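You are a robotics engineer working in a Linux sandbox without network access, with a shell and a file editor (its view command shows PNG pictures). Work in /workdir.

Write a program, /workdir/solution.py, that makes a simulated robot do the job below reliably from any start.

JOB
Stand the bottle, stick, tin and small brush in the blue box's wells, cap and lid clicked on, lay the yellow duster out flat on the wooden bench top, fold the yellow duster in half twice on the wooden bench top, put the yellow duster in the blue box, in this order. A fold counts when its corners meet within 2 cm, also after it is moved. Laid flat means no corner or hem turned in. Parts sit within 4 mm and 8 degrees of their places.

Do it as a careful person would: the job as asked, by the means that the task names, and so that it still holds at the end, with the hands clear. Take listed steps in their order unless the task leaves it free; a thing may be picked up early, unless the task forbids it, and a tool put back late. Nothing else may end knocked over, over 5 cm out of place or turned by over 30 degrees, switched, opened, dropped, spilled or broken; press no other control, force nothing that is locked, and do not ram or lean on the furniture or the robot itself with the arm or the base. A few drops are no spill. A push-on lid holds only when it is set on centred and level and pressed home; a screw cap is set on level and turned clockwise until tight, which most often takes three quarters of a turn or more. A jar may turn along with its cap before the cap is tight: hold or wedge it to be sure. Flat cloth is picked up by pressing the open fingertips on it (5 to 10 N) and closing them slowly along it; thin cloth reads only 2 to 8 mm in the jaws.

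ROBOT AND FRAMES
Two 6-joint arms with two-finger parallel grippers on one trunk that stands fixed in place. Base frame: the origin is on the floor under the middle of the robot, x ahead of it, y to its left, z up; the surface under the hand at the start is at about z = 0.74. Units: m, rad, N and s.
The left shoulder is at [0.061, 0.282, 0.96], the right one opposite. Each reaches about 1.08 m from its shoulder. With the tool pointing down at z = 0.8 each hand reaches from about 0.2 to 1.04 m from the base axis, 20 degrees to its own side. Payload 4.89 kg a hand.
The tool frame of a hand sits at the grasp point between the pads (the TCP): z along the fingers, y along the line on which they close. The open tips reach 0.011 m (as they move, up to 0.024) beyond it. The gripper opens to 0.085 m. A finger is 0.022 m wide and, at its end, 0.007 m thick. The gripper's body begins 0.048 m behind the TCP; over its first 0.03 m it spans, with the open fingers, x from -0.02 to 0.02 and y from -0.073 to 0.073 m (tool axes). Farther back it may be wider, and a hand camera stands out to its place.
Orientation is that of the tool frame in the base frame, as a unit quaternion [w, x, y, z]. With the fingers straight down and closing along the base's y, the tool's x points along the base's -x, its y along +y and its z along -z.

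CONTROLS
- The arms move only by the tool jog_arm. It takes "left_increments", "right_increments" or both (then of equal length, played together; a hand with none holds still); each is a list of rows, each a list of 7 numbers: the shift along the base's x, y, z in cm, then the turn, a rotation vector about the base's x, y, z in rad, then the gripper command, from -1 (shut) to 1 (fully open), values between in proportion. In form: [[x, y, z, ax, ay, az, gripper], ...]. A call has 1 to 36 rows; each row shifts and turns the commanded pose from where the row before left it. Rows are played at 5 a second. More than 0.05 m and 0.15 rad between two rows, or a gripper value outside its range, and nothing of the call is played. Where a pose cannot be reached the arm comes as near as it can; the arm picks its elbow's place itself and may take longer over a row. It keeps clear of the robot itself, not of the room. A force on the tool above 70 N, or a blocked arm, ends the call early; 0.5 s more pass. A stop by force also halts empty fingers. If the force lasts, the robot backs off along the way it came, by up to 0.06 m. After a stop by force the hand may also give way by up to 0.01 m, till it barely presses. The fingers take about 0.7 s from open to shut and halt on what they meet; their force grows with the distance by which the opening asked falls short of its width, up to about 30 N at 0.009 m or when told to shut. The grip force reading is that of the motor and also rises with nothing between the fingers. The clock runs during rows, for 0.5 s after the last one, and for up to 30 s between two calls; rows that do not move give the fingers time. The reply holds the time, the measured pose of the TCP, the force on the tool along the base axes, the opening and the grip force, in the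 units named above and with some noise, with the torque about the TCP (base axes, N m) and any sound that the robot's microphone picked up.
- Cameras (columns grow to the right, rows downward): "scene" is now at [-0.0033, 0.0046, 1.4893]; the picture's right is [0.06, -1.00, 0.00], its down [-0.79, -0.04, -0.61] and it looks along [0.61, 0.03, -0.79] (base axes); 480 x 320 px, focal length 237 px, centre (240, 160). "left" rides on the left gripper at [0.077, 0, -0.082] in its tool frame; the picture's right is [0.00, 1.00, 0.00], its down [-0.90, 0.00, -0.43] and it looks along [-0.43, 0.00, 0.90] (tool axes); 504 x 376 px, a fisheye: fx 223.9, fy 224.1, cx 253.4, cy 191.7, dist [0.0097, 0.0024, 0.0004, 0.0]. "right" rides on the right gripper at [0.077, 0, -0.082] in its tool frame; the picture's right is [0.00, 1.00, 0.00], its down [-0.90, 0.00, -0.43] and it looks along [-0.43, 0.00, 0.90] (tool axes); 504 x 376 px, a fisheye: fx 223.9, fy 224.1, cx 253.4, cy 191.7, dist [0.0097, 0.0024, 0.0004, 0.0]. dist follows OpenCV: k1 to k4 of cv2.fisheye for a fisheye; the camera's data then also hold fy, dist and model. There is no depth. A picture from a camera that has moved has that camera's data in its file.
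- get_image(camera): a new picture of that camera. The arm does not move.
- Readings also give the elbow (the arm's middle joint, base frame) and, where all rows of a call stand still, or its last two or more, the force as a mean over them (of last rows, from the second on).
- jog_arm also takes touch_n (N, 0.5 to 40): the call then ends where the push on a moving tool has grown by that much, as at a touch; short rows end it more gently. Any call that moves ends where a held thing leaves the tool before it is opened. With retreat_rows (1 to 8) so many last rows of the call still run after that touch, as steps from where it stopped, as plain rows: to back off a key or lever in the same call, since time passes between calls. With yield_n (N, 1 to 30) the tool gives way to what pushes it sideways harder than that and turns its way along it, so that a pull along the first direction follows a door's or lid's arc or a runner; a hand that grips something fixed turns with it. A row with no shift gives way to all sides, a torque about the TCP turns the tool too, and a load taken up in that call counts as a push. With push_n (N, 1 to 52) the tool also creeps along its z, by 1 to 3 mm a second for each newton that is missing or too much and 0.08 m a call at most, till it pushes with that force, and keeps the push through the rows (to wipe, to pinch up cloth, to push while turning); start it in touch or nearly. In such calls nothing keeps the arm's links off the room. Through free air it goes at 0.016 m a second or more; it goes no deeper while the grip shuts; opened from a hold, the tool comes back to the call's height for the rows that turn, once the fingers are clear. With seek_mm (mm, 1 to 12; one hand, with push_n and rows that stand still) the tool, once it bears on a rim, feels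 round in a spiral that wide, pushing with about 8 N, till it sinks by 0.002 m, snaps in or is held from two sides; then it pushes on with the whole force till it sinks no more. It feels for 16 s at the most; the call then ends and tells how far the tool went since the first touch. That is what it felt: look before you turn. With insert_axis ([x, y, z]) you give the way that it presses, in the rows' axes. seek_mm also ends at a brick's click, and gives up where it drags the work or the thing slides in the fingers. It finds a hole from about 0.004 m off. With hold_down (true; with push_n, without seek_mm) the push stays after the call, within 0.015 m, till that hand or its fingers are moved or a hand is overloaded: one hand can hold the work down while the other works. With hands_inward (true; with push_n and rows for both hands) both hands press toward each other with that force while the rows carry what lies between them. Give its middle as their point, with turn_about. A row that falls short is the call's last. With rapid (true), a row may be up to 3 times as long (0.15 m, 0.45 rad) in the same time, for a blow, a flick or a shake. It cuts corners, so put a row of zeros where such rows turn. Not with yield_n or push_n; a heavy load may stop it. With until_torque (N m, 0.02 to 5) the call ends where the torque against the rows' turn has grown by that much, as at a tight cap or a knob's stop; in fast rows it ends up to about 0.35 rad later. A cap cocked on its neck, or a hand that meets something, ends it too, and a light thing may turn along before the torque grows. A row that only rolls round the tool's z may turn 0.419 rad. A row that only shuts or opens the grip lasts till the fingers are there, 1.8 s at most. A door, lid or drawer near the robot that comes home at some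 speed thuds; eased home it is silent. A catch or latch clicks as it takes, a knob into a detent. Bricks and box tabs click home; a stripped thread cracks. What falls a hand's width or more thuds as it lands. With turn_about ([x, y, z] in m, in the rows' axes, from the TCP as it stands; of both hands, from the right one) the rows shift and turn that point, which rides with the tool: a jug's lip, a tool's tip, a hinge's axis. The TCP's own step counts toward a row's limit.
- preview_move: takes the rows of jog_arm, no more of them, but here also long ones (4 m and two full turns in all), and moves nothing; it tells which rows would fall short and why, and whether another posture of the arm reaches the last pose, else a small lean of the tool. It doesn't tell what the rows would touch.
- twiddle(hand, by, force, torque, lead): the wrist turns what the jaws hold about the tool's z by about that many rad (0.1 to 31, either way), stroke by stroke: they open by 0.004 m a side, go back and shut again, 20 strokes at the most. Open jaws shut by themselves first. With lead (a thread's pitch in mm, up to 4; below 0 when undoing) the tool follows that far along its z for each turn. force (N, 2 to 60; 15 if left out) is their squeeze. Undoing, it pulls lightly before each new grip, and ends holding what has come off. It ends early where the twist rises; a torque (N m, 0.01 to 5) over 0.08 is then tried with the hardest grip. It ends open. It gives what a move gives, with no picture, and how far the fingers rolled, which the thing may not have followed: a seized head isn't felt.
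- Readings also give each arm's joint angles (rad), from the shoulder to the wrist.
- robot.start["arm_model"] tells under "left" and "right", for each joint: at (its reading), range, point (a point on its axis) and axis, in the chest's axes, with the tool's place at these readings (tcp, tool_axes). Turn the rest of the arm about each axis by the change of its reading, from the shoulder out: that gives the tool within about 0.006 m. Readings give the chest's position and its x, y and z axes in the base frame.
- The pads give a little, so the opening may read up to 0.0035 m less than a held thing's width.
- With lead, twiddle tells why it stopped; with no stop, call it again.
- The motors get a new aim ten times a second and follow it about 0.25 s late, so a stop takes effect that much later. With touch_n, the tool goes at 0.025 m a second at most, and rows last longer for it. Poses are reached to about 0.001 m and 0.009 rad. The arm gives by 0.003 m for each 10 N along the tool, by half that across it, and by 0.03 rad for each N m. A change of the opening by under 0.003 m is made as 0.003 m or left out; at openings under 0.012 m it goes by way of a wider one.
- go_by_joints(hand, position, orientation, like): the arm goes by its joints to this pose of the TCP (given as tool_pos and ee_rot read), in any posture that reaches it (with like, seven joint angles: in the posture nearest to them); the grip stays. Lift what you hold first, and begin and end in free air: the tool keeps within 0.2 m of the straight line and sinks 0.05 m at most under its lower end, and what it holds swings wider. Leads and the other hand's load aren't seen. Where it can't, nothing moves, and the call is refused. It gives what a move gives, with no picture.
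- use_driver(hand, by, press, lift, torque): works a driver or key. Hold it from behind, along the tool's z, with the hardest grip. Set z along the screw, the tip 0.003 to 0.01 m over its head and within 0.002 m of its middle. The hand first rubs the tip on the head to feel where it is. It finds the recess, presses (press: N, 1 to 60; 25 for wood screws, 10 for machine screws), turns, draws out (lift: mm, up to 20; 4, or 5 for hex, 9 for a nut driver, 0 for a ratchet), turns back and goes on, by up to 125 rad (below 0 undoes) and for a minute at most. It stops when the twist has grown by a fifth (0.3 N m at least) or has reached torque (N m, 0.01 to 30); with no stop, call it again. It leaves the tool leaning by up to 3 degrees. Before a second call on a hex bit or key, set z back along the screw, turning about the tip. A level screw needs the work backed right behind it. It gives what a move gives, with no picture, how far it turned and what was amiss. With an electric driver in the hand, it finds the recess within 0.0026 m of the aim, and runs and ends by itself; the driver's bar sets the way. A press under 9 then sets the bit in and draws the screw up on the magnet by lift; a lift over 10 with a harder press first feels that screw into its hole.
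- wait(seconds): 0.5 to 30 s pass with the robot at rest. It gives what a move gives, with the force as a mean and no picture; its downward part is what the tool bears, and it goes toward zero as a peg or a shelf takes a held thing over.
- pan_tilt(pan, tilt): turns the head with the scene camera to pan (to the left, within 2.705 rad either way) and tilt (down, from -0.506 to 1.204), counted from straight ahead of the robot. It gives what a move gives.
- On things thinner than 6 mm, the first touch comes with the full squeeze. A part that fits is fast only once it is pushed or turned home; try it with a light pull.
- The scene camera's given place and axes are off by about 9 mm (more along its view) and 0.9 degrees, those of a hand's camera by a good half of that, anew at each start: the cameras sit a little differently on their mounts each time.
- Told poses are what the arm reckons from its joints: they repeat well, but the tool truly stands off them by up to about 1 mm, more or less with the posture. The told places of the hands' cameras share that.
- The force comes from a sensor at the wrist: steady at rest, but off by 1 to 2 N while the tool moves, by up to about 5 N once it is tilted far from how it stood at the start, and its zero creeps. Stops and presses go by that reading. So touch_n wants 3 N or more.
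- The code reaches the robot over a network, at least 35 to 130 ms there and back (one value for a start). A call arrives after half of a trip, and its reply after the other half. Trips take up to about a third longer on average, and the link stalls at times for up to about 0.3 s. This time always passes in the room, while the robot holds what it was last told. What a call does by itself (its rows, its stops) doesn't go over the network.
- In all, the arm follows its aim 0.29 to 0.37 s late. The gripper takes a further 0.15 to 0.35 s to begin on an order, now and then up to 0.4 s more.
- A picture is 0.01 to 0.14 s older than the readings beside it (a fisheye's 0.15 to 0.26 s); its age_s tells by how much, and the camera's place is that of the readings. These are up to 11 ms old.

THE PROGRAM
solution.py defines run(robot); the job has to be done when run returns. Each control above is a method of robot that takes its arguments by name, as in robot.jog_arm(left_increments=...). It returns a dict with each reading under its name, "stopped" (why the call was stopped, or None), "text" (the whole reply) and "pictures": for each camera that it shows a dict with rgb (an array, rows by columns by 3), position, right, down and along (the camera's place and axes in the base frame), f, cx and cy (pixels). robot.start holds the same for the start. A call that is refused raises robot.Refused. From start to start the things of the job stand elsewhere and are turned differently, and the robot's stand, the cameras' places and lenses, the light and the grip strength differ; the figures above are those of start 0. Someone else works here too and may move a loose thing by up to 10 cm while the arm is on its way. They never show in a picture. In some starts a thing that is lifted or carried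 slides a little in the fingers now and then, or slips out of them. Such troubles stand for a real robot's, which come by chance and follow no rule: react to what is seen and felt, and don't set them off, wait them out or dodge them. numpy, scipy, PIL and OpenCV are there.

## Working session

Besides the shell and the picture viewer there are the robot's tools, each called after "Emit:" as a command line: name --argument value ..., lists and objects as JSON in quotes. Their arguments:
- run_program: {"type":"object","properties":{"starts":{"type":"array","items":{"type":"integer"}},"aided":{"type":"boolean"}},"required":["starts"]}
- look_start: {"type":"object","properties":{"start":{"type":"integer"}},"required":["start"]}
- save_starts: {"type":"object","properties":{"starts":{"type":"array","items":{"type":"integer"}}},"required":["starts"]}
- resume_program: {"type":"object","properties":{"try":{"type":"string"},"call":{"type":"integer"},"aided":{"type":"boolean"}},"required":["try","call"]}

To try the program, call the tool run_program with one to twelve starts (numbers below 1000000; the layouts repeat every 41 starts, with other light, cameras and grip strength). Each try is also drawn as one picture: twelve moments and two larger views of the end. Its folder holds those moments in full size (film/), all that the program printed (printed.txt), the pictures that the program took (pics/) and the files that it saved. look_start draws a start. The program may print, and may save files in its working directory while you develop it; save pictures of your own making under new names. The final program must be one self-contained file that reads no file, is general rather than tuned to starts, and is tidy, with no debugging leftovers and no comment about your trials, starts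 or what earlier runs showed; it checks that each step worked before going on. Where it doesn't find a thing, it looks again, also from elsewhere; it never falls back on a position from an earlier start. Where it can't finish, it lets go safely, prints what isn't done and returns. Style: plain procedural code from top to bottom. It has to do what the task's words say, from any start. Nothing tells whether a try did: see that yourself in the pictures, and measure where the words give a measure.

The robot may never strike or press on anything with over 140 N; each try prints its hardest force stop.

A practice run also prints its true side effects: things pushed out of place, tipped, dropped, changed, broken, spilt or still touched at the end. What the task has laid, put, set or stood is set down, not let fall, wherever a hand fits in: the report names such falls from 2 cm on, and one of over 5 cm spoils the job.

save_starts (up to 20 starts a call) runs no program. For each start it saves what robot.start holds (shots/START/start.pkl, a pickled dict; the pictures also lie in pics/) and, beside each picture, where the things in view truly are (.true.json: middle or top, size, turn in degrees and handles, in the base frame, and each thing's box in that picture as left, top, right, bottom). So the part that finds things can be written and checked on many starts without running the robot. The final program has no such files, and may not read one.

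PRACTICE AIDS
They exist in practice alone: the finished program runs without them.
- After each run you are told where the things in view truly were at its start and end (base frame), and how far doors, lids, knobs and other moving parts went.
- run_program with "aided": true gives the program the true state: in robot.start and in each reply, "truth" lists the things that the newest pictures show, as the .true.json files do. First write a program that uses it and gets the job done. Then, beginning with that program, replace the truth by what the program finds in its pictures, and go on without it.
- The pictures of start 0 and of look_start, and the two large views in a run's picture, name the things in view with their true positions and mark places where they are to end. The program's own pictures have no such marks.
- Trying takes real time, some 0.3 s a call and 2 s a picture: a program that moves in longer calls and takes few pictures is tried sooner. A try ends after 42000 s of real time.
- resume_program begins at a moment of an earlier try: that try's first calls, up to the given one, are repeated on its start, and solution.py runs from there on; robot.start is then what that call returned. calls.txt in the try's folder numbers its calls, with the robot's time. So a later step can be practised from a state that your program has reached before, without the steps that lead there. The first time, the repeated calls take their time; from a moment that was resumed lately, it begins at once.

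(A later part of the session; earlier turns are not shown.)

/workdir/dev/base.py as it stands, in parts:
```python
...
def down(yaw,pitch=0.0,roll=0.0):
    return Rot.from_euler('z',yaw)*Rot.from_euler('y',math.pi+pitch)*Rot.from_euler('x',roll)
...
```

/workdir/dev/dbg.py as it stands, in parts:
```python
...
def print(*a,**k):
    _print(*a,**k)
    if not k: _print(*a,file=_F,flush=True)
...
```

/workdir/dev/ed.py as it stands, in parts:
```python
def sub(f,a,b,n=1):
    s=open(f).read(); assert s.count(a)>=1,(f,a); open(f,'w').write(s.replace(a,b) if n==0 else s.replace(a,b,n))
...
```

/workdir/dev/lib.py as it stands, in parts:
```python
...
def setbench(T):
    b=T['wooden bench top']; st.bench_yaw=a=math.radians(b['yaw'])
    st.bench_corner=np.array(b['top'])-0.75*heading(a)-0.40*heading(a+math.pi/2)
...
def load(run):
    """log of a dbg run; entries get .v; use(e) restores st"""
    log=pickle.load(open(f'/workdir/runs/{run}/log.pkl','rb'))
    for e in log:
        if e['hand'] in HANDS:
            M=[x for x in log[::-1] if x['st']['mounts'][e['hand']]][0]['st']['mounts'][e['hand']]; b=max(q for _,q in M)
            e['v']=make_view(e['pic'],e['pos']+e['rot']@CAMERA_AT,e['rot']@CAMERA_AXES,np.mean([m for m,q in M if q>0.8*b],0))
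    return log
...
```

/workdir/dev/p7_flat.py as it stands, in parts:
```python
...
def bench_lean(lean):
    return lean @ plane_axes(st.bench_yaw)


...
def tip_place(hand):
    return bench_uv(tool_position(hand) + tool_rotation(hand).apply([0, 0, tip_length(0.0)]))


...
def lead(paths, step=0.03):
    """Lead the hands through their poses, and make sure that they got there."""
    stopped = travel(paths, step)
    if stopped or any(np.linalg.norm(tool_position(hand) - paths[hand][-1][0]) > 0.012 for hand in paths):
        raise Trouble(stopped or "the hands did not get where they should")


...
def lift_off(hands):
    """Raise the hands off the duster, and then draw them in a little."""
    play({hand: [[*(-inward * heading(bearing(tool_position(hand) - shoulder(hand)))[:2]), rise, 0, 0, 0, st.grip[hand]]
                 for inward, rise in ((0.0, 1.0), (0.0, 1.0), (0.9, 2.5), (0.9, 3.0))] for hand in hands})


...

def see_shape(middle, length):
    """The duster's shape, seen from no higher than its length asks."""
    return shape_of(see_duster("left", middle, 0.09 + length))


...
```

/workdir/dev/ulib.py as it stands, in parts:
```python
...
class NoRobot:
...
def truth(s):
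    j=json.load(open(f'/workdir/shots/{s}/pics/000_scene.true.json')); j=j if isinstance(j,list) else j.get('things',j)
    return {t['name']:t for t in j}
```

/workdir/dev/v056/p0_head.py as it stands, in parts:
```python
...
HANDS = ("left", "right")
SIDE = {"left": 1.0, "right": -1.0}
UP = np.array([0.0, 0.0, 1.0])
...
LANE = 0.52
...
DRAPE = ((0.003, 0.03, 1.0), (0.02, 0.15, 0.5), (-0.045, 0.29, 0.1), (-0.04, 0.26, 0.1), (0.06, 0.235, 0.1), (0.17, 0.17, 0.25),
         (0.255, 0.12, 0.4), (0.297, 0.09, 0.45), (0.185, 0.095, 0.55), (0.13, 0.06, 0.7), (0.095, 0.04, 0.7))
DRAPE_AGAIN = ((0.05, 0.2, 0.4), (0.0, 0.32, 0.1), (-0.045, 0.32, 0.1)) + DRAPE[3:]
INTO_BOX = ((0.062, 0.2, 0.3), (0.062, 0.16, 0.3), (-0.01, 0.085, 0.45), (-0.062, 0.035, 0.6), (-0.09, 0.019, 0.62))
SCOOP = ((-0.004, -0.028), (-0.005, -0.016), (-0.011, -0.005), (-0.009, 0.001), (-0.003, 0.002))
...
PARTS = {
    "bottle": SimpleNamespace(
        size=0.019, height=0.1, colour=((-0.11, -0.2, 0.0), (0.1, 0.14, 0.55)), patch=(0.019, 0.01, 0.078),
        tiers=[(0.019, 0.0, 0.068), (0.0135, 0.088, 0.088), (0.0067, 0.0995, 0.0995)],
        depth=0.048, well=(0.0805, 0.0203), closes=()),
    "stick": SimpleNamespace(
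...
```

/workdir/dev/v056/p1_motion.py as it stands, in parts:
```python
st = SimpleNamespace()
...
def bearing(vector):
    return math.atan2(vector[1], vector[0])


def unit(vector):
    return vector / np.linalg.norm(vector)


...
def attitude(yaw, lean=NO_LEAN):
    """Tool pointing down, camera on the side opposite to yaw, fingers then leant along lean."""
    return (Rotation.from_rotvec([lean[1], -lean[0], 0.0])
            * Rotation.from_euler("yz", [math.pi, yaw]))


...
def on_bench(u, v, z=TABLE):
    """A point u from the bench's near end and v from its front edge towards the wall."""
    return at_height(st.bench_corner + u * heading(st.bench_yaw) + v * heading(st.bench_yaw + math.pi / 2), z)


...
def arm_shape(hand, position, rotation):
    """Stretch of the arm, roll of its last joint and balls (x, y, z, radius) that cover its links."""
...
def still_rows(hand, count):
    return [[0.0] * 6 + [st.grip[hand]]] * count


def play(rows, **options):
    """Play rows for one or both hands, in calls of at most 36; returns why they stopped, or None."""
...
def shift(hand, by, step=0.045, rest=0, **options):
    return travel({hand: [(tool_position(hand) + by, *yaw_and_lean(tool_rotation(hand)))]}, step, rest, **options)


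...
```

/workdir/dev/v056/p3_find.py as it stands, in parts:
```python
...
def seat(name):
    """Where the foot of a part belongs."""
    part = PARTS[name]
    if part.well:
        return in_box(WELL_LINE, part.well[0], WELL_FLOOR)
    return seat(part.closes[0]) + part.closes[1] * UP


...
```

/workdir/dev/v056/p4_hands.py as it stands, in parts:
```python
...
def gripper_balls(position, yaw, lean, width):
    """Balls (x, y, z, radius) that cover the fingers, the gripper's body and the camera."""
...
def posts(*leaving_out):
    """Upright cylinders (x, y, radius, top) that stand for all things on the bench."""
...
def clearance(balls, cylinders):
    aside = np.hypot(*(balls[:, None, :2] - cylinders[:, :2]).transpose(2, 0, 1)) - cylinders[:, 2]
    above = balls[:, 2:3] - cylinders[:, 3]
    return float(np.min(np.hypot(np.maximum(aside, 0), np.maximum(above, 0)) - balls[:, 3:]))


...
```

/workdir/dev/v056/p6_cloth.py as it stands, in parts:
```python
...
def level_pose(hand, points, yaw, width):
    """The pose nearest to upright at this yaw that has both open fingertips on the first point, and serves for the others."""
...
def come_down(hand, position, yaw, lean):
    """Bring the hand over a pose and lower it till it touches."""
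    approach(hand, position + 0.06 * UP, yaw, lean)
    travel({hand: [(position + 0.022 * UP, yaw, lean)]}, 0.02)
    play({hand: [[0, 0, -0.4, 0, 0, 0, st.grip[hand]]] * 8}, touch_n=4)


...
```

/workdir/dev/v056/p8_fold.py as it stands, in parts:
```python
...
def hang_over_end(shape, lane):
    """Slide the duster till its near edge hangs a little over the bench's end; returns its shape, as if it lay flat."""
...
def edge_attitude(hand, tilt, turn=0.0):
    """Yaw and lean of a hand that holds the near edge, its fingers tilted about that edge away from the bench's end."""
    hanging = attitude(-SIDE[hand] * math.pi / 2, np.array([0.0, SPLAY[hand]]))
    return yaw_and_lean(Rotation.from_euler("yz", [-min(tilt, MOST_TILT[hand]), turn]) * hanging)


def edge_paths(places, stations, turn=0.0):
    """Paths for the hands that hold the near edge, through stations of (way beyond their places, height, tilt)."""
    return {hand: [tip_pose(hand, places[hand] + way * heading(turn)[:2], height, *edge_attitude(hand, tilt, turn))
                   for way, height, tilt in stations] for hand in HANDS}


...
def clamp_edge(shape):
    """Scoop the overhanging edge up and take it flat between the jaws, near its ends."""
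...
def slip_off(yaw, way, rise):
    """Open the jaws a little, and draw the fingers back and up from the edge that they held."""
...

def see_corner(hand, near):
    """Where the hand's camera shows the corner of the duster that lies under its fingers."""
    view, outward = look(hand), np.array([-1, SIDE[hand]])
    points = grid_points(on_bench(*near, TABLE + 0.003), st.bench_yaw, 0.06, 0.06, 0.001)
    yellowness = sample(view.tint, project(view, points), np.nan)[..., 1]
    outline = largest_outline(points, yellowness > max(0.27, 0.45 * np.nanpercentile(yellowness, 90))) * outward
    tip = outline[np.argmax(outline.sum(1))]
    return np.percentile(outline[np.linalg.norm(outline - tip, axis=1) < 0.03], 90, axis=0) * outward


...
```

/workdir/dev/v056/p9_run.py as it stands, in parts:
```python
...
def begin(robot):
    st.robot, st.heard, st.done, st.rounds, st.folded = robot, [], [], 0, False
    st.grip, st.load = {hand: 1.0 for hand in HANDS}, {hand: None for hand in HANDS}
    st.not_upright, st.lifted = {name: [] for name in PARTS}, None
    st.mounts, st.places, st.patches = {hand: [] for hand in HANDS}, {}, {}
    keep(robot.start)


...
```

```bash
cd /workdir/dev; cat > /tmp/e.py <<'EOF'
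from ed import *
sub('p7_flat.py','''def see_shape(middle, length):''','''def smooth_corners(shape):
    """Stroke each blunt corner outward with the shut fingertips just clear of the flat cloth, and press it down."""
    st.grip["left"] = -1.0
    for gap, corner in shape.corner_gaps:
        if gap > 0.007:
            outward = unit(corner - shape.middle)
            start, end = (on_bench(*(corner - inside * outward)) for inside in (0.035 + 2 * gap, 0.014))
            come_down("left", *level_pose("left", [start, end], st.bench_yaw + bearing(outward) + math.pi / 2, 0.0))
            shift("left", 0.0025 * UP)
            shift("left", end - start, 0.006)
            play({"left": still_rows("left", 6)}, push_n=6)
            lift_off(["left"])


def see_shape(middle, length):''')
sub('p8_fold.py','''def see_corner(hand, near):''','''def turn_over(shape):
    """Lay the flat duster on its other face: hang it beyond the bench's end, and trail it up over that."""
    clamp_edge(hang_over_end(shape, LANE + 0.025))
    lead(edge_paths({hand: tip_place(hand) for hand in HANDS}, TURN_OVER), 0.022)
    slip_off(st.bench_yaw + math.pi, 0.03, 0.004)


def see_corner(hand, near):''')
sub('p0_head.py','INTO_BOX =','TURN_OVER = DRAPE[:7] + ((0.3, 0.085, 0.0), (0.325, 0.04, -0.5), (0.34, 0.015, -0.65))\nINTO_BOX =')
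EOF
PYTHONPATH=. python3 /tmp/e.py
cat > t47.py <<'EOF'
from ulib import *
for s in (0,39,44,45,46,48,54,7,10,23,37,34):
    T=truth(s) if s>=44 else {t['name']:t for t in (lambda j:j if isinstance(j,list) else j.get('things',j))(json.load(open(f'/workdir/shots/{s}/pics/000_scene.true.json')))}
    begin(NoRobot(start(s))); setbench(T); st.box=on_bench(0.185,0.165); st.box_yaw=st.bench_yaw; st.done=list(PARTS); st.places={n:(seat(n),st.box_yaw) for n in PARTS}
    L=LANE+0.025; P=edge_paths({h:np.array([-0.003,L+SIDE[h]*0.13]) for h in HANDS},TURN_OVER+((0.37,0.02,-0.65),(0.37,0.1,-0.65)))
    out=[]
    for h in HANDS:
        for k in range(6,12):
            want=bench_lean(edge_attitude(h,(TURN_OVER+((0,0,-.65),)*2)[k][2])[1]); p=P[h][k]
            out.append('%.2f/%.0f'%(np.linalg.norm(p[2]-want),1000*clearance(np.r_[gripper_balls(*p,0.0),arm_shape(h,p[0],attitude(*p[1:]))[2]],posts())))
    print(s,st.bench_corner[:2],' '.join(out))
EOF
python3 t47.py
```

```text
0 [ 0.25 -0.06] 0.00/382 0.00/279 0.55/268 0.75/234 0.90/216 0.90/255 0.00/88 0.00/42 0.00/46 0.00/51 0.00/76 0.00/101Traceback (most recent call last):
  File "/workdir/dev/t47.py", line 5, in <module>
    L=LANE+0.025; P=edge_paths({h:np.array([-0.003,L+SIDE[h]*0.13]) for h in HANDS},TURN_OVER+((0.37,0.02,-0.65),(0.37,0.1,-0.65)))
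                    ~~~~~~~~~~^^^^^^^^^^^^^^^^^^^^^^^^^^^^^^^^^^^^^^^^^^^^^^^^^^^^^^^^^^^^^^^^^^^^^^^^^^^^^^^^^^^^^^^^^^^^^^^^^^^^^
  File "/workdir/dev/p8_fold.py", line 35, in edge_paths
    return {hand: [tip_pose(hand, places[hand] + way * heading(turn)[:2], height, *edge_attitude(hand, tilt, turn))
                   ~~~~~~~~^^^^^^^^^^^^^^^^^^^^^^^^^^^^^^^^^^^^^^^^^^^^^^^^^^^^^^^^^^^^^^^^^^^^^^^^^^^^^^^^^^^^^^^^
  File "/workdir/dev/p7_flat.py", line 113, in tip_pose
    _, _, lean = pose(hand, tip - attitude(yaw, lean).apply([0, 0, tip_length(0.0)]), yaw, lean)
                 ~~~~^^^^^^^^^^^^^^^^^^^^^^^^^^^^^^^^^^^^^^^^^^^^^^^^^^^^^^^^^^^^^^^^^^^^^^^^^^^
  File "/workdir/dev/p1_motion.py", line 204, in pose
    raise Trouble("the %s hand cannot reach %s" % (hand, np.round(position, 2)))
lib.Trouble: the left hand cannot reach [1.05 0.1  0.77]
```

```bash
cd /workdir/dev; wc -l p*.py; cat build.sh; cat p0_head.py; cat p7_flat.py
```

```text
   95 p0_head.py
  214 p1_motion.py
  141 p2_vision.py
  261 p3_find.py
  186 p4_hands.py
  429 p5_parts.py
   57 p6_cloth.py
  327 p7_flat.py
  162 p8_fold.py
   38 p9_run.py
 1910 total
#!/bin/sh
cd /workdir/dev; cat p[0-9]*.py "$@" > ../solution.py; python3 lint.py; wc -l ../solution.py
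"""Pack the care kit, lay the duster out flat, fold it twice and put it in the box."""
import math
from types import SimpleNamespace

import cv2
import numpy as np
from scipy.ndimage import gaussian_filter1d
from scipy.optimize import least_squares
from scipy.spatial.transform import Rotation

HANDS = ("left", "right")
SIDE = {"left": 1.0, "right": -1.0}
UP = np.array([0.0, 0.0, 1.0])
TABLE = 0.74
FULL_OPEN = 0.085
CAMERA_AT = np.array([0.078, 0.0, -0.0809])
CAMERA_AXES = np.array([[0.0, -0.9027, -0.4303], [1.0, 0.0, 0.0], [0.0, -0.4303, 0.9027]])
LONGEST_STRETCH = 0.808
NO_LEAN = np.zeros(2)
PARK = {"left": np.array([0.45, 0.36, 1.02]), "right": np.array([0.42, -0.5, 1.02])}
LOOKOUTS = (("right", 0.42, 0.32), ("left", 0.34, 0.6), ("left", 0.16, 0.52), ("left", 0.16, 0.26))

BENCH_WIDTH = 0.8
BOX = (0.1537, 0.1162)
FOAM = 0.031
FOAM_EDGE = 0.075
WELL_LINE = 0.113
WELL_FLOOR = 0.014
LANE = 0.52
DUSTER = 0.31
PATIENCE = 2400
OVERHANG = 0.016
INSET = 0.026
TURN_SLIP = 1.09
SPLAY = {"left": 0.0, "right": 0.25}
MOST_TILT = {"left": 1.1, "right": 0.69}
LANDING = ({"left": (-0.001, -0.001), "right": (0.003, -0.001)}, {"left": (0.0045, 0.0), "right": (0.0045, 0.0)})
DRAPE = ((0.003, 0.03, 1.0), (0.02, 0.15, 0.5), (-0.045, 0.29, 0.1), (-0.04, 0.26, 0.1), (0.06, 0.235, 0.1), (0.17, 0.17, 0.25),
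         (0.255, 0.12, 0.4), (0.297, 0.09, 0.45), (0.185, 0.095, 0.55), (0.13, 0.06, 0.7), (0.095, 0.04, 0.7))
DRAPE_AGAIN = ((0.05, 0.2, 0.4), (0.0, 0.32, 0.1), (-0.045, 0.32, 0.1)) + DRAPE[3:]
TURN_OVER = DRAPE[:7] + ((0.3, 0.085, 0.0), (0.325, 0.04, -0.5), (0.34, 0.015, -0.65))
INTO_BOX = ((0.062, 0.2, 0.3), (0.062, 0.16, 0.3), (-0.01, 0.085, 0.45), (-0.062, 0.035, 0.6), (-0.09, 0.019, 0.62))
SCOOP = ((-0.004, -0.028), (-0.005, -0.016), (-0.011, -0.005), (-0.009, 0.001), (-0.003, 0.002))

# A colour: how its tints (red/green, green/blue, brightness) differ from the wood's, and their tolerances.
WOOD = ((0.0, 0.0, 0.0), (0.07, 0.1, 0.6))
BLUE = ((-0.45, -0.6, -0.2), (0.25, 0.25, 0.9))
YELLOW = ((0.04, 0.75, -0.45), (0.17, 0.4, 1.0))
GREEN = ((-0.55, 0.05, -0.4), (0.3, 0.25, 0.9))
BROWN = ((0.17, -0.02, -0.85), (0.16, 0.27, 0.55))
DARK = ((-0.1, -0.23, -1.25), (0.16, 0.25, 0.85))
HOLLOW = ((-0.45, -0.05, -1.6), (0.35, 0.35, 0.85))
METAL = ((-0.14, -0.23, 0.0), (0.13, 0.2, 0.7))
GREY_FOAM = ((-0.18, -0.3, -0.65), (0.14, 0.17, 0.45))

# A part: its height, its colour and the patch that has it, its tiers (radius or half sides, foot, top),
# how far below its top the fingertips hold it, and either its well (offset along the row of wells, size)
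# or the part that it closes and how high its foot sits above that part's.
PARTS = {
    "bottle": SimpleNamespace(
        size=0.019, height=0.1, colour=((-0.11, -0.2, 0.0), (0.1, 0.14, 0.55)), patch=(0.019, 0.01, 0.078),
        tiers=[(0.019, 0.0, 0.068), (0.0135, 0.088, 0.088), (0.0067, 0.0995, 0.0995)],
        depth=0.048, well=(0.0805, 0.0203), closes=()),
    "stick": SimpleNamespace(
        size=0.0105, height=0.058, colour=((0.7, -0.16, -0.5), (0.42, 0.25, 0.9)), patch=(0.0105, 0.006, 0.058),
        tiers=[(0.0097, 0.0, 0.0575), (0.0097, 0.0575, 0.0575)],
        depth=0.024, well=(0.0294, 0.01126), closes=()),
    "tin": SimpleNamespace(
        size=0.024, height=0.038, colour=((0.0, 0.24, 0.18), (0.11, 0.17, 0.35)), patch=(0.02, 0.038, 0.038),
        tiers=[(0.0228, 0.0, 0.029), (0.0207, 0.0375, 0.0375)],
        depth=0.017, well=(-0.0256, 0.0253), closes=()),
    "brush": SimpleNamespace(
        size=(0.0275, 0.0135), height=0.034, colour=((0.16, 0.1, -0.25), (0.105, 0.2, 0.65)), patch=((0.0275, 0.0135), 0.03, 0.03),
        tiers=[((0.0275, 0.0135), 0.017, 0.032)],
        depth=0.013, well=(-0.0856, (0.0289, 0.0149)), closes=()),
    "cap": SimpleNamespace(
        size=0.017, height=0.027, colour=((-0.55, 0.1, -0.4), (0.36, 0.3, 0.9)), patch=(0.017, 0.0, 0.027),
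        tiers=[(0.0166, 0.0, 0.0265), (0.0166, 0.0265, 0.0265)],
        depth=0.016, well=None, closes=("bottle", 0.078)),
    "lid": SimpleNamespace(
        size=0.025, height=0.011, colour=((-0.14, -0.24, 0.2), (0.1, 0.17, 0.5)), patch=(0.025, 0.011, 0.011),
        tiers=[(0.0243, 0.009, 0.0102)],
        depth=0.008, well=None, closes=("tin", 0.03)),
}

# For a part that has toppled: how far from its foot it is held, its foot's colour, and the bands
# (colour, radius or half sides, start, end) that lead from there to its top.
SKINS = {
    "bottle": (0.046, METAL, [(METAL, 0.019, 0.0, 0.076), (METAL, 0.0135, 0.076, 0.088), (METAL, 0.0067, 0.088, 0.1)]),
    "stick": (0.034, DARK, [(DARK, 0.0105, 0.0, 0.011), (PARTS["stick"].colour, 0.0105, 0.011, 0.058)]),
    "tin": (0.021, BROWN, [(BROWN, 0.024, 0.0, 0.03), (METAL, 0.0215, 0.03, 0.038)]),
    "brush": (0.024, DARK, [(DARK, (0.026, 0.012), 0.0, 0.016), (PARTS["brush"].colour, (0.0275, 0.0135), 0.016, 0.034)]),
    "cap": (0.018, HOLLOW, [(PARTS["cap"].colour, 0.017, 0.0, 0.027)]),
}



# ---------------------------------------------------------------- seeing the duster

def is_duster(view, points):
    tint = sample(view.tint, project(view, points), np.nan)
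    return (tint[..., 1] > 0.27) & (tint[..., 0] > -0.2)


def largest_outline(points, marked):
    """The outline, as u and v on the bench, of the largest patch of marked points in a millimetre grid."""
    mask = cv2.morphologyEx(np.uint8(marked), cv2.MORPH_OPEN, np.ones((3, 3)))
    mask = cv2.morphologyEx(mask, cv2.MORPH_CLOSE, cv2.getStructuringElement(cv2.MORPH_ELLIPSE, (15, 15)))
    outline = max(cv2.findContours(mask, cv2.RETR_EXTERNAL, cv2.CHAIN_APPROX_NONE)[0], key=cv2.contourArea, default=None)
    if outline is None or cv2.contourArea(outline) < 600:
        raise Trouble("the duster is not to be seen")
    return bench_uv(points[outline[:, 0, 1], outline[:, 0, 0]])


def duster_outline(view):
    points = grid_points(on_bench(0.25, BENCH_WIDTH / 2, TABLE + 0.003), st.bench_yaw, 0.35, BENCH_WIDTH / 2, 0.001)
    return largest_outline(points, is_duster(view, points))


def see_duster(hand, place, height=0.36, yaw=0.0):
    """Look down on this place of the bench; returns the duster's outline."""
    return duster_outline(look_at(hand, on_bench(*place), height, st.bench_yaw + yaw))


def find_duster():
    """The duster's outline, wherever on the work place it lies."""
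    for place in ((0.18, LANE), (0.3, 0.3), (0.15, 0.25)):
        try:
            outline = see_duster("left", place)
        except Trouble:
            continue
        middle = (outline.min(0) + outline.max(0)) / 2
        return outline if flat_distance(middle, place) < 0.12 else see_duster("left", middle)
    raise Trouble("the duster is not to be seen")


def plane_axes(yaw):
    return np.array([heading(yaw)[:2], heading(yaw + math.pi / 2)[:2]])


def sharpest_tip(outline):
    """The point of the outline's hull, clear of the box and the bench's end, with the least cloth round about it."""
    disc = np.concatenate([rim(radius, 0.0, 36)[0][:, :2] for radius in (0.025, 0.04)])
    border, cylinders = np.float32(outline[::4]), posts()
    tips = [tip for tip in cv2.convexHull(border)[:, 0]
            if tip[0] > 0.02 and clearance(np.array([[*on_bench(*tip), 0.035]]), cylinders) > 0]
    return min(tips, default=None,
               key=lambda tip: sum(cv2.pointPolygonTest(border, tuple(spot), False) > 0 for spot in tip + disc))


def blunt_corner(outline):
    """If the duster lies doubled along its diagonal, the corner at which its two layers are open; otherwise None."""
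    hull = cv2.convexHull(np.float32(outline))[:, 0]
    first, last = np.unravel_index(np.argmax(np.linalg.norm(hull[:, None] - hull, axis=2)), (len(hull), len(hull)))
    heights = np.abs((hull - hull[first]) @ plane_axes(bearing(hull[last] - hull[first]))[1])
    triangle = flat_distance(hull[first], hull[last]) * heights.max() / 2
    return hull[np.argmax(heights)] if max(0.024, cv2.contourArea(np.float32(outline)) / 1.36) < triangle else None


def first_hold(outline):
    """The tip to lift the duster by, and how far inside it: where it lies in layers, far enough to get only the upper one."""
    if st.folded:
        return shape_of(outline).near["left"], 0.058
    corner = blunt_corner(outline)
    return (sharpest_tip(outline), 0.026) if corner is None else (corner, 0.075)


def outline_corner(points):
    """Where the two edges meet, for an outline that has its corner at about the origin and its inside below zero."""
    nearest = points[np.argmin(np.linalg.norm(points, axis=1))]
    edges = [points[(points[:, k] > points[:, 1 - k]) & (np.abs(points[:, 1 - k] + 0.024) < 0.015), k] for k in (0, 1)]
    if min(len(edge) for edge in edges) < 10:
        return nearest
    corner = np.array([np.median(edge) for edge in edges])
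    return corner if flat_distance(corner, nearest) < 0.012 else nearest


def shape_of(outline):
    """The rectangle that fits the outline, the outline's near and far corners on each hand's side, and the worst gap."""
    middle, _, angle = cv2.minAreaRect(np.float32(outline))
    yaw = wrap(math.radians(angle), math.pi / 2)

    def misfit(numbers):
        return np.max(np.abs((outline - numbers[:2]) @ plane_axes(numbers[2]).T) - numbers[3:], 1)

    guess = [*middle, yaw, *np.abs((outline - middle) @ plane_axes(yaw).T).max(0)]
    numbers = least_squares(misfit, guess, loss="soft_l1", f_scale=0.001).x
    middle, axes, half = numbers[:2], plane_axes(numbers[2]), numbers[3:]
    corners, gaps = [], []
    for signs in np.array([[-1, 1], [-1, -1], [1, 1], [1, -1]]):
        points = (outline - middle) @ axes.T * signs - half
        corners.append(middle + (outline_corner(points) + half) * signs @ axes)
        gaps.append((np.linalg.norm(points, axis=1).min(), middle + half * signs @ axes))
    return SimpleNamespace(middle=middle, yaw=numbers[2], sides=2 * half, area=cv2.contourArea(np.float32(outline)),
                           near=dict(zip(HANDS, corners[:2])), far=dict(zip(HANDS, corners[2:])),
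                           corner_gaps=gaps, gap=max(np.abs(misfit(numbers)).max(), *(gap for gap, _ in gaps)))


# ---------------------------------------------------------------- laying the duster out

def bench_lean(lean):
    return lean @ plane_axes(st.bench_yaw)


def tip_pose(hand, place, height, yaw, lean=NO_LEAN):
    """The pose with the shut fingertips at this height over a place; place, yaw and lean count from the bench."""
    tip, yaw, lean = on_bench(*place, TABLE + height), st.bench_yaw + yaw, bench_lean(lean)
    _, _, lean = pose(hand, tip - attitude(yaw, lean).apply([0, 0, tip_length(0.0)]), yaw, lean)
    return tip - attitude(yaw, lean).apply([0, 0, tip_length(0.0)]), yaw, lean


def tip_place(hand):
    return bench_uv(tool_position(hand) + tool_rotation(hand).apply([0, 0, tip_length(0.0)]))


def span_held():
    return flat_distance(tip_place("left"), tip_place("right"))


def lead(paths, step=0.03):
    """Lead the hands through their poses, and make sure that they got there."""
    stopped = travel(paths, step)
    if stopped or any(np.linalg.norm(tool_position(hand) - paths[hand][-1][0]) > 0.012 for hand in paths):
        raise Trouble(stopped or "the hands did not get where they should")


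def carry(hand, stations, step=0.03):
    """Lead one hand with the cloth through stations of (place, height, yaw)."""
    lead({hand: [tip_pose(hand, *station) for station in stations]}, step)


def carry_between(span, stations, step=0.03):
    """Lead both hands, span apart and facing each other, through stations of (middle, height, yaw of the right)."""
    lead({hand: [tip_pose(hand, middle + SIDE[hand] * span / 2 * heading(yaw)[:2], height, yaw + math.pi * (hand == "left"))
                 for middle, height, yaw in stations] for hand in HANDS}, step)


def lift_and_stretch(middle, height, yaw):
    """Lift the duster with both hands and draw them apart till it is taut; returns a span just short of that."""
    left, right = tip_place("left"), tip_place("right")
    carry_between(max(span_held() - 0.015, 0.17),
                  [((left + right) / 2, height / 2, bearing(left - right)), (middle, height, yaw)], 0.04)
    along = 0.4 * heading(st.bench_yaw + yaw)
    play({hand: [[*(SIDE[hand] * along), 0, 0, 0, -1.0]] * 25 for hand in HANDS}, touch_n=3.5)
    return span_held() - 0.012


def lift_off(hands):
    """Raise the hands off the duster, and then draw them in a little."""
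    play({hand: [[*(-inward * heading(bearing(tool_position(hand) - shoulder(hand)))[:2]), rise, 0, 0, 0, st.grip[hand]]
                 for inward, rise in ((0.0, 1.0), (0.0, 1.0), (0.9, 2.5), (0.9, 3.0))] for hand in hands})


def let_go(hands):
    set_jaws(hands, 0.05)
    play({hand: still_rows(hand, 2) for hand in hands})
    lift_off(hands)


def take_cloth(hand, place, yaw, inward=np.zeros(2)):
    """Pinch the duster at a place; after a miss, once more, wider and further inward."""
    for wider in (0.0, 0.015):
        if pinch(hand, on_bench(*(place + 0.8 * wider * inward)), st.bench_yaw + yaw, 0.044 + wider,
                 on_bench(*inward) - on_bench(0.0, 0.0)):
            return
        let_go([hand])
    raise Trouble("the fingers did not catch the duster")


def outline_ring(outline, tip, radius):
    return outline[np.abs(np.linalg.norm(outline - tip, axis=1) - radius) < 0.003]


def take_tip(outline, tip, bite):
    """Pinch the duster with the left hand inside a tip of its outline, or in its middle if there is none."""
    if tip is None:
        take_cloth("left", outline.mean(0), 0.0)
    else:
        inward = unit(outline_ring(outline, tip, 0.04).mean(0) - tip)
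        take_cloth("left", tip + bite * inward, bearing(inward))


def take_hem(hand, outline, corner, towards, distance=0.022):
    """Pinch the hem that leads from a corner towards a place, so that the ridge between the fingers runs along it."""
    along, inward = plane_axes(bearing(towards - corner))
    inward *= np.sign((outline.mean(0) - corner) @ inward)
    take_cloth(hand, corner + distance * along + 0.031 * inward, bearing(along), inward)


def trail_from_corner(outline):
    """Hang the duster from a tip and trail it over the bench top. Its tail is a corner: go on till the held tip is one too."""
    yaw, landing = -0.72, np.array([0.38, LANE - 0.16])
    tip, first_bite = first_hold(outline)
    along, st.folded = heading(yaw)[:2], False
    for bite, length in ((first_bite, 0.35), (0.026, 0.33), (0.045, 0.32), (0.026, 0.31), (0.045, 0.3)):
        take_tip(outline, tip, bite)
        held, turn = tip_place("left"), tool_yaw("left") - st.bench_yaw
        carry("left", [(held, 0.27, turn), (np.maximum(held, [0.0, 0.4]), 0.31, turn), (landing, 0.42, yaw)], 0.045)
        carry("left", [(landing - way * along, height, yaw)
                       for way, height in ((0.1, 0.32), (0.22, 0.19), (0.33, 0.07), (0.4, 0.04), (0.48, 0.03))], 0.035)
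        outline = see_duster("right", landing - 0.12 * along, 0.24, yaw + math.pi)
        tip = max(outline, key=lambda place: (place - landing) @ along)
        if flat_distance(tip, tip_place("left")) > length:
            return outline, tip
        let_go(["left"])
        park("right")
    raise Trouble("no corner of the duster was found")


def take_two_corners(outline):
    """Hang the duster from a corner and from a hem beside the opposite one: a neighbouring corner hangs lowest."""
    outline, tail = trail_from_corner(outline)
    aside = plane_axes(bearing(tip_place("left") - tail))[1]
    hem = max(outline_ring(outline, tail, 0.1), key=lambda place: abs((place - tail) @ aside) - 0.2 * place[1])
    take_hem("right", outline, tail, hem, 0.1)
    across, start, yaw = heading(math.pi / 4)[:2], np.array([0.03, LANE - 0.17]), 3 * math.pi / 4
    span = lift_and_stretch(start + 0.03 * across, 0.28, yaw)
    carry_between(span, [(start + way * across, height, yaw) for way, height in
                         ((0.0, 0.25), (0.07, 0.17), (0.16, 0.08), (0.22, 0.04), (0.31, 0.03))], 0.025)
    let_go(["right"])
    outline = see_duster("right", start + 0.1 * across, 0.24, math.pi / 2)
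    take_hem("right", outline, outline[np.argmin(outline @ across)], tip_place("left"))


def draw_sheet(span, stations):
    carry_between(span, [(np.array([u, LANE]), height, math.pi / 2) for u, height in stations], 0.025)


def share_behind():
    """How much of the bench top behind the hands the trailing duster covers."""
    points = grid_points(on_bench(0.22, LANE), st.bench_yaw, 0.08, 0.15, 0.005)
    return np.any([is_duster(look(hand), points) for hand in HANDS], 0).mean()


def lay_sheet():
    """Trail the duster along the bench top by two corners; if enough of it lies there, let the hem fall open over the end."""
    span = lift_and_stretch(np.array([0.33, LANE]), 0.31, math.pi / 2)
    if not 0.17 < span < 0.31:
        raise Trouble("the hands do not hold two neighbouring corners")
    draw_sheet(span, ((0.36, 0.29), (0.31, 0.24), (0.2, 0.14), (0.1, 0.05), (0.06, 0.025)))
    if share_behind() > 0.3:
        draw_sheet(span, [(-0.02, 0.018)])
    let_go(HANDS)
    park("right")


def slide(place, yaw, by, turn=0.0):
    """Press the left hand's open fingertips on the flat duster, and shift and turn it with them."""
    st.grip["left"] = 1.0
    by = by * (1 + 0.005 / max(np.linalg.norm(by), 0.04))
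    come_down("left", *level_pose("left", [on_bench(*place), on_bench(*(place + by))], st.bench_yaw + yaw, FULL_OPEN))
    count = max(2, math.ceil(np.linalg.norm(by) / 0.012), math.ceil(abs(turn) / 0.08))
    step = [*(100 * by @ plane_axes(st.bench_yaw) / count), 0, 0, 0, TURN_SLIP * turn / count, 1.0]
    play({"left": still_rows("left", 2) + [step] * count + still_rows("left", 1)}, push_n=4)
    lift_off(["left"])


def smooth_corners(shape):
    """Stroke each blunt corner outward with the shut fingertips just clear of the flat cloth, and press it down."""
    st.grip["left"] = -1.0
    for gap, corner in shape.corner_gaps:
        if gap > 0.007:
            outward = unit(corner - shape.middle)
            start, end = (on_bench(*(corner - inside * outward)) for inside in (0.035 + 2 * gap, 0.014))
            come_down("left", *level_pose("left", [start, end], st.bench_yaw + bearing(outward) + math.pi / 2, 0.0))
            shift("left", 0.0025 * UP)
            shift("left", end - start, 0.006)
            play({"left": still_rows("left", 6)}, push_n=6)
            lift_off(["left"])


def see_shape(middle, length):
    """The duster's shape, seen from no higher than its length asks."""
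    return shape_of(see_duster("left", middle, 0.09 + length))


def put_duster_down():
    """Leave the duster on the bench top, whichever hands hold it."""
    holding = [hand for hand in HANDS if st.grip[hand] == -1]
    try:
        if holding:
            play({hand: [[0, 0, 2.5, 0, 0, 0, -1.0]] * 3 for hand in holding})
        if len(holding) == 2:
            draw_sheet(np.clip(span_held(), 0.13, 0.24), ((0.08, 0.2), (0.3, 0.035)))
        elif holding:
            hand, other = holding[0], HANDS[holding[0] == "left"]
            approach(other, *(tip_pose(other, (-0.03, LANE + 0.15), 0.3, 0.0) if other == "left" else (PARK[other], 0.0)))
            carry(hand, [((u, LANE - 0.08), height, tool_yaw(hand) - st.bench_yaw) for u, height in ((0.1, 0.22), (0.3, 0.035))])
    except Trouble as trouble:
        print("duster:", trouble)
    set_jaws(HANDS, 0.05)
    for hand in HANDS:
        if tool_position(hand)[2] < TABLE + 0.12:
            shift(hand, 0.1 * UP, 0.025)
    park("right")


def lay_out():
    """Lay the duster out flat; returns its shape."""
    park("right")
    for attempt in range(8):
        outline = find_duster()
        shape = shape_of(outline)
        if outline[:, 0].min() < 0.003 and shape.area > 0.035:
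            far = (shape.far["left"] + shape.far["right"]) / 2
            turn = np.clip(math.pi / 2 - bearing(shape.far["left"] - shape.far["right"]), -0.3, 0.3)
            slide(far - [0.045, 0.0], 0.0, [max(DUSTER + 0.022, far[0] + 0.02), LANE] - far, turn)
            outline = find_duster()
            shape = shape_of(outline)
        if min(shape.sides) > DUSTER - 0.012 and shape.gap < 0.012 + 0.001 * attempt:
            return shape
        if st.reply["time_s"] > PATIENCE:
            break
        ends = max([(shape.near["left"], shape.near["right"]), (shape.near["right"], shape.far["right"])],
                   key=lambda ends: flat_distance(*ends))
        if flat_distance(*ends) > 0.25 and shape.area > 0.055 and attempt != 4:
            take_hem("left", outline, *ends)
            take_hem("right", outline, *ends[::-1])
        else:
            take_two_corners(outline)
        lay_sheet()
    raise Trouble("the duster does not lie flat")
```

```bash
cd /workdir/dev; cat p8_fold.py p9_run.py
```

```text
# ---------------------------------------------------------------- folding the duster and putting it away

def pull(shape, near, lane):
    """Draw the duster, by the edge that leads, till it lies square in the lane with its near edge at this u."""
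    length, along = shape.sides[0], heading(shape.yaw)[:2]
    way = math.copysign(length / 2 - 0.05, near + length / 2 - shape.middle[0])
    place = shape.middle + way * along
    slide(place, 0.0, [near + length / 2 + way, lane] - place, -shape.yaw)


def hang_over_end(shape, lane):
    """Slide the duster till its near edge hangs a little over the bench's end; returns its shape, as if it lay flat."""
    length = shape.sides[0]
    for _ in range(4):
        pull(shape, -OVERHANG, lane)
        shape = see_shape((length / 2, lane), max(shape.sides))
        drooping = np.array([max(0.0, length - shape.sides[0] - 0.003), 0.0])
        shape.middle, shape.sides = shape.middle - drooping / 2, shape.sides + drooping
        shape.near = {hand: shape.near[hand] - drooping for hand in HANDS}
        if all(abs(shape.near[hand][0] + OVERHANG) < 0.0075 for hand in HANDS):
            break
    return shape


def edge_attitude(hand, tilt, turn=0.0):
    """Yaw and lean of a hand that holds the near edge, its fingers tilted about that edge away from the bench's end."""
    hanging = attitude(-SIDE[hand] * math.pi / 2, np.array([0.0, SPLAY[hand]]))
    return yaw_and_lean(Rotation.from_euler("yz", [-min(tilt, MOST_TILT[hand]), turn]) * hanging)


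def edge_paths(places, stations, turn=0.0):
    """Paths for the hands that hold the near edge, through stations of (way beyond their places, height, tilt)."""
    return {hand: [tip_pose(hand, places[hand] + way * heading(turn)[:2], height, *edge_attitude(hand, tilt, turn))
                   for way, height, tilt in stations] for hand in HANDS}


def scoop_pose(hand, place, height, width):
    """The pose in which the lower finger's tip is at this height over a place."""
    yaw, lean = edge_attitude(hand, MOST_TILT[hand])
    yaw, lean = st.bench_yaw + yaw, bench_lean(lean)
    _, y, z = attitude(yaw, lean).as_matrix().T
    return on_bench(*place, TABLE + height) + width / 2 * y * np.sign(y[2]) - tip_length(width) * z, yaw, lean


def clamp_edge(shape):
    """Scoop the overhanging edge up and take it flat between the jaws, near its ends."""
    width, across = 0.06, {hand: shape.near[hand][1] - SIDE[hand] * INSET for hand in HANDS}
    for hand in HANDS:
        st.grip[hand] = grip_command(width)
    lead(edge_paths({hand: np.array([0.0, across[hand] + 0.04 * SIDE[hand]]) for hand in HANDS}, [(-0.02, 0.17, 0.35)]), 0.045)
    for way, step in ((((-0.03, 0.04), (-0.028, -0.028), (-0.012, -0.028)), 0.025), (SCOOP, 0.008)):
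        lead({hand: [scoop_pose(hand, (u, across[hand]), height, width) for u, height in way] for hand in HANDS}, step)
    rows = {}
    for hand in HANDS:
        widths = [width, 0.048, 0.036, 0.025, 0.014, 0.0]
        way = [tool_position(hand)] + [scoop_pose(hand, (SCOOP[-1][0], across[hand]), SCOOP[-1][1], w)[0] for w in widths[1:]]
        rows[hand] = [[*(100 * (b - a)), 0, 0, 0, grip_command(w)] for a, b, w in zip(way, way[1:], widths[1:])]
        rows[hand] += [[0.0] * 6 + [-1.0]] * 4
    play(rows)
    if not all(holds_cloth(hand) for hand in HANDS):
        raise Trouble("the jaws did not catch the duster's edge")


def slip_off(yaw, way, rise):
    """Open the jaws a little, and draw the fingers back and up from the edge that they held."""
    set_jaws(HANDS, 0.016)
    back = [*(-20 * way * heading(yaw)[:2]), 20 * rise, 0, 0, 0, grip_command(0.016)]
    play({hand: still_rows(hand, 2) + [back] * 5 for hand in HANDS})
    lift_off(HANDS)
    park("right")


def turn_over(shape):
    """Lay the flat duster on its other face: hang it beyond the bench's end, and trail it up over that."""
    clamp_edge(hang_over_end(shape, LANE + 0.025))
    lead(edge_paths({hand: tip_place(hand) for hand in HANDS}, TURN_OVER), 0.022)
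    slip_off(st.bench_yaw + math.pi, 0.03, 0.004)


def see_corner(hand, near):
    """Where the hand's camera shows the corner of the duster that lies under its fingers."""
    view, outward = look(hand), np.array([-1, SIDE[hand]])
    points = grid_points(on_bench(*near, TABLE + 0.003), st.bench_yaw, 0.06, 0.06, 0.001)
    yellowness = sample(view.tint, project(view, points), np.nan)[..., 1]
    outline = largest_outline(points, yellowness > max(0.27, 0.45 * np.nanpercentile(yellowness, 90))) * outward
    tip = outline[np.argmax(outline.sum(1))]
    return np.percentile(outline[np.linalg.norm(outline - tip, axis=1) < 0.03], 90, axis=0) * outward


def check_folded(shape, length, width):
    if np.any(shape.sides > [length + 0.011, 1.025 * width + 0.006]) or min(shape.sides) < DUSTER / 2 - 0.009 or shape.gap > 0.012:
        raise Trouble("the corners of the folded duster do not meet")
    return shape


def drape(shape, starts):
    """Trail the held duster up over the bench's end and turn back over it; returns the corners of its free edge."""
    for stations in (DRAPE, DRAPE_AGAIN, DRAPE_AGAIN):
        lead(edge_paths(starts, stations), 0.022)
        corners = {hand: see_corner(hand, (0.035, shape.near[hand][1])) for hand in HANDS}
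        skew, pleat = corners["left"] - corners["right"] - shape.near["left"] + shape.near["right"]
        if abs(skew) < 0.02 and abs(pleat) < 0.014:
            break
    return corners


def fold(shape, lane, layers):
    """Fold the duster in half, by laying its near edge on the free one; returns its new shape."""
    shape = hang_over_end(shape, lane)
    clamp_edge(shape)
    st.folded, starts = True, {hand: tip_place(hand) for hand in HANDS}
    corners = drape(shape, starts)
    for way, height in ((0.016, 0.024), (0.0, 0.015)):
        if not way:
            corners = {hand: see_corner(hand, corners[hand]) for hand in HANDS}
        moves = {hand: corners[hand] - shape.near[hand] + LANDING[layers - 1][hand] for hand in HANDS}
        aside = np.mean([moves[hand][1] for hand in (HANDS if layers == 1 else ["left"])])
        lead(edge_paths({hand: starts[hand] + [moves[hand][0], aside] for hand in HANDS}, [(way, height, 0.7)]), 0.006)
    slip_off(st.bench_yaw, 0.03, 0.004)
    width = DUSTER / layers
    return check_folded(see_shape((0.035 + DUSTER / 4, lane), 0.8 * width), DUSTER / 2, width)


def quarter_turn(shape, lane):
    """Turn the folded duster so that its right edge is the near one; returns its new shape."""
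    middle = np.array([DUSTER / 2 + 0.025, lane])
    pull(shape, middle[0] - shape.sides[0] / 2, lane)
    slide(middle, 0.0, np.zeros(2), -math.pi / 2)
    return see_shape(middle, DUSTER)


def put_in_box(shape, lane):
    """Carry the folded duster by its open edge, and trail it into the box."""
    locate_box([look_at("left", st.box, 0.26, st.bench_yaw)])
    clamp_edge(hang_over_end(shape, lane))
    lifted = edge_paths({hand: tip_place(hand) for hand in HANDS}, ((0.01, 0.04, 0.9), (0.06, 0.12, 0.5), (0.1, 0.2, 0.3)))
    laid = edge_paths({hand: bench_uv(in_box(0.0, SIDE[hand] * span_held() / 2, 0.0)) for hand in HANDS},
                      INTO_BOX, st.box_yaw - st.bench_yaw)
    lead({hand: lifted[hand] + laid[hand] for hand in HANDS}, 0.02)
    slip_off(st.box_yaw, 0.018, 0.016)
    middle = bench_uv(in_box(-0.039, 0.0, 0.0))
    if flat_distance(check_folded(see_shape(middle, DUSTER / 2), DUSTER / 2, DUSTER / 2).middle, middle) > 0.032:
        raise Trouble("the duster does not lie within the box")


def pack_duster():
    st.patches.pop("duster", None)
    lane = LANE - 0.04
    for _ in range(15):
        if st.reply["time_s"] > PATIENCE:
            break
        try:
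            shape = fold(lay_out(), LANE, 1)
            shape = fold(quarter_turn(shape, lane), lane, 2)
            put_in_box(shape, lane)
            return
        except Trouble as trouble:
            print("duster:", trouble)
            put_duster_down()
    raise Trouble("the duster is not folded and in the box")


# ---------------------------------------------------------------- the job

def begin(robot):
    st.robot, st.heard, st.done, st.rounds, st.folded = robot, [], [], 0, False
    st.grip, st.load = {hand: 1.0 for hand in HANDS}, {hand: None for hand in HANDS}
    st.not_upright, st.lifted = {name: [] for name in PARTS}, None
    st.mounts, st.places, st.patches = {hand: [] for hand in HANDS}, {}, {}
    keep(robot.start)


def clear_away(hand):
    """Set down what the hand still holds, right where it is, and take the hand out of the way."""
    if st.grip[hand] == -1 and opening(hand) > 0.0005:
        play({hand: [[0, 0, -0.4, 0, 0, 0, -1.0]] * 100}, touch_n=5)
        set_jaws([hand], opening(hand) + 0.02)
        shift(hand, 0.1 * UP, 0.02)
    st.load[hand] = None
    travel({hand: [(at_height(tool_position(hand), max(tool_position(hand)[2], 0.95)), *yaw_and_lean(tool_rotation(hand))),
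                   (PARK[hand], 0.0, NO_LEAN)]})


def run(robot):
    begin(robot)
    try:
        first_look()
        for name in PARTS:
            pack_part(name)
        pack_duster()
    except Trouble as trouble:
        print("Stopped, because", trouble)
        print("Not in the box:", ", ".join([name for name in PARTS if name not in st.done] + ["folded duster"]))
    for hand in HANDS:
        try:
            clear_away(hand)
        except Trouble as trouble:
            print("The %s hand is not clear:" % hand, trouble)
```

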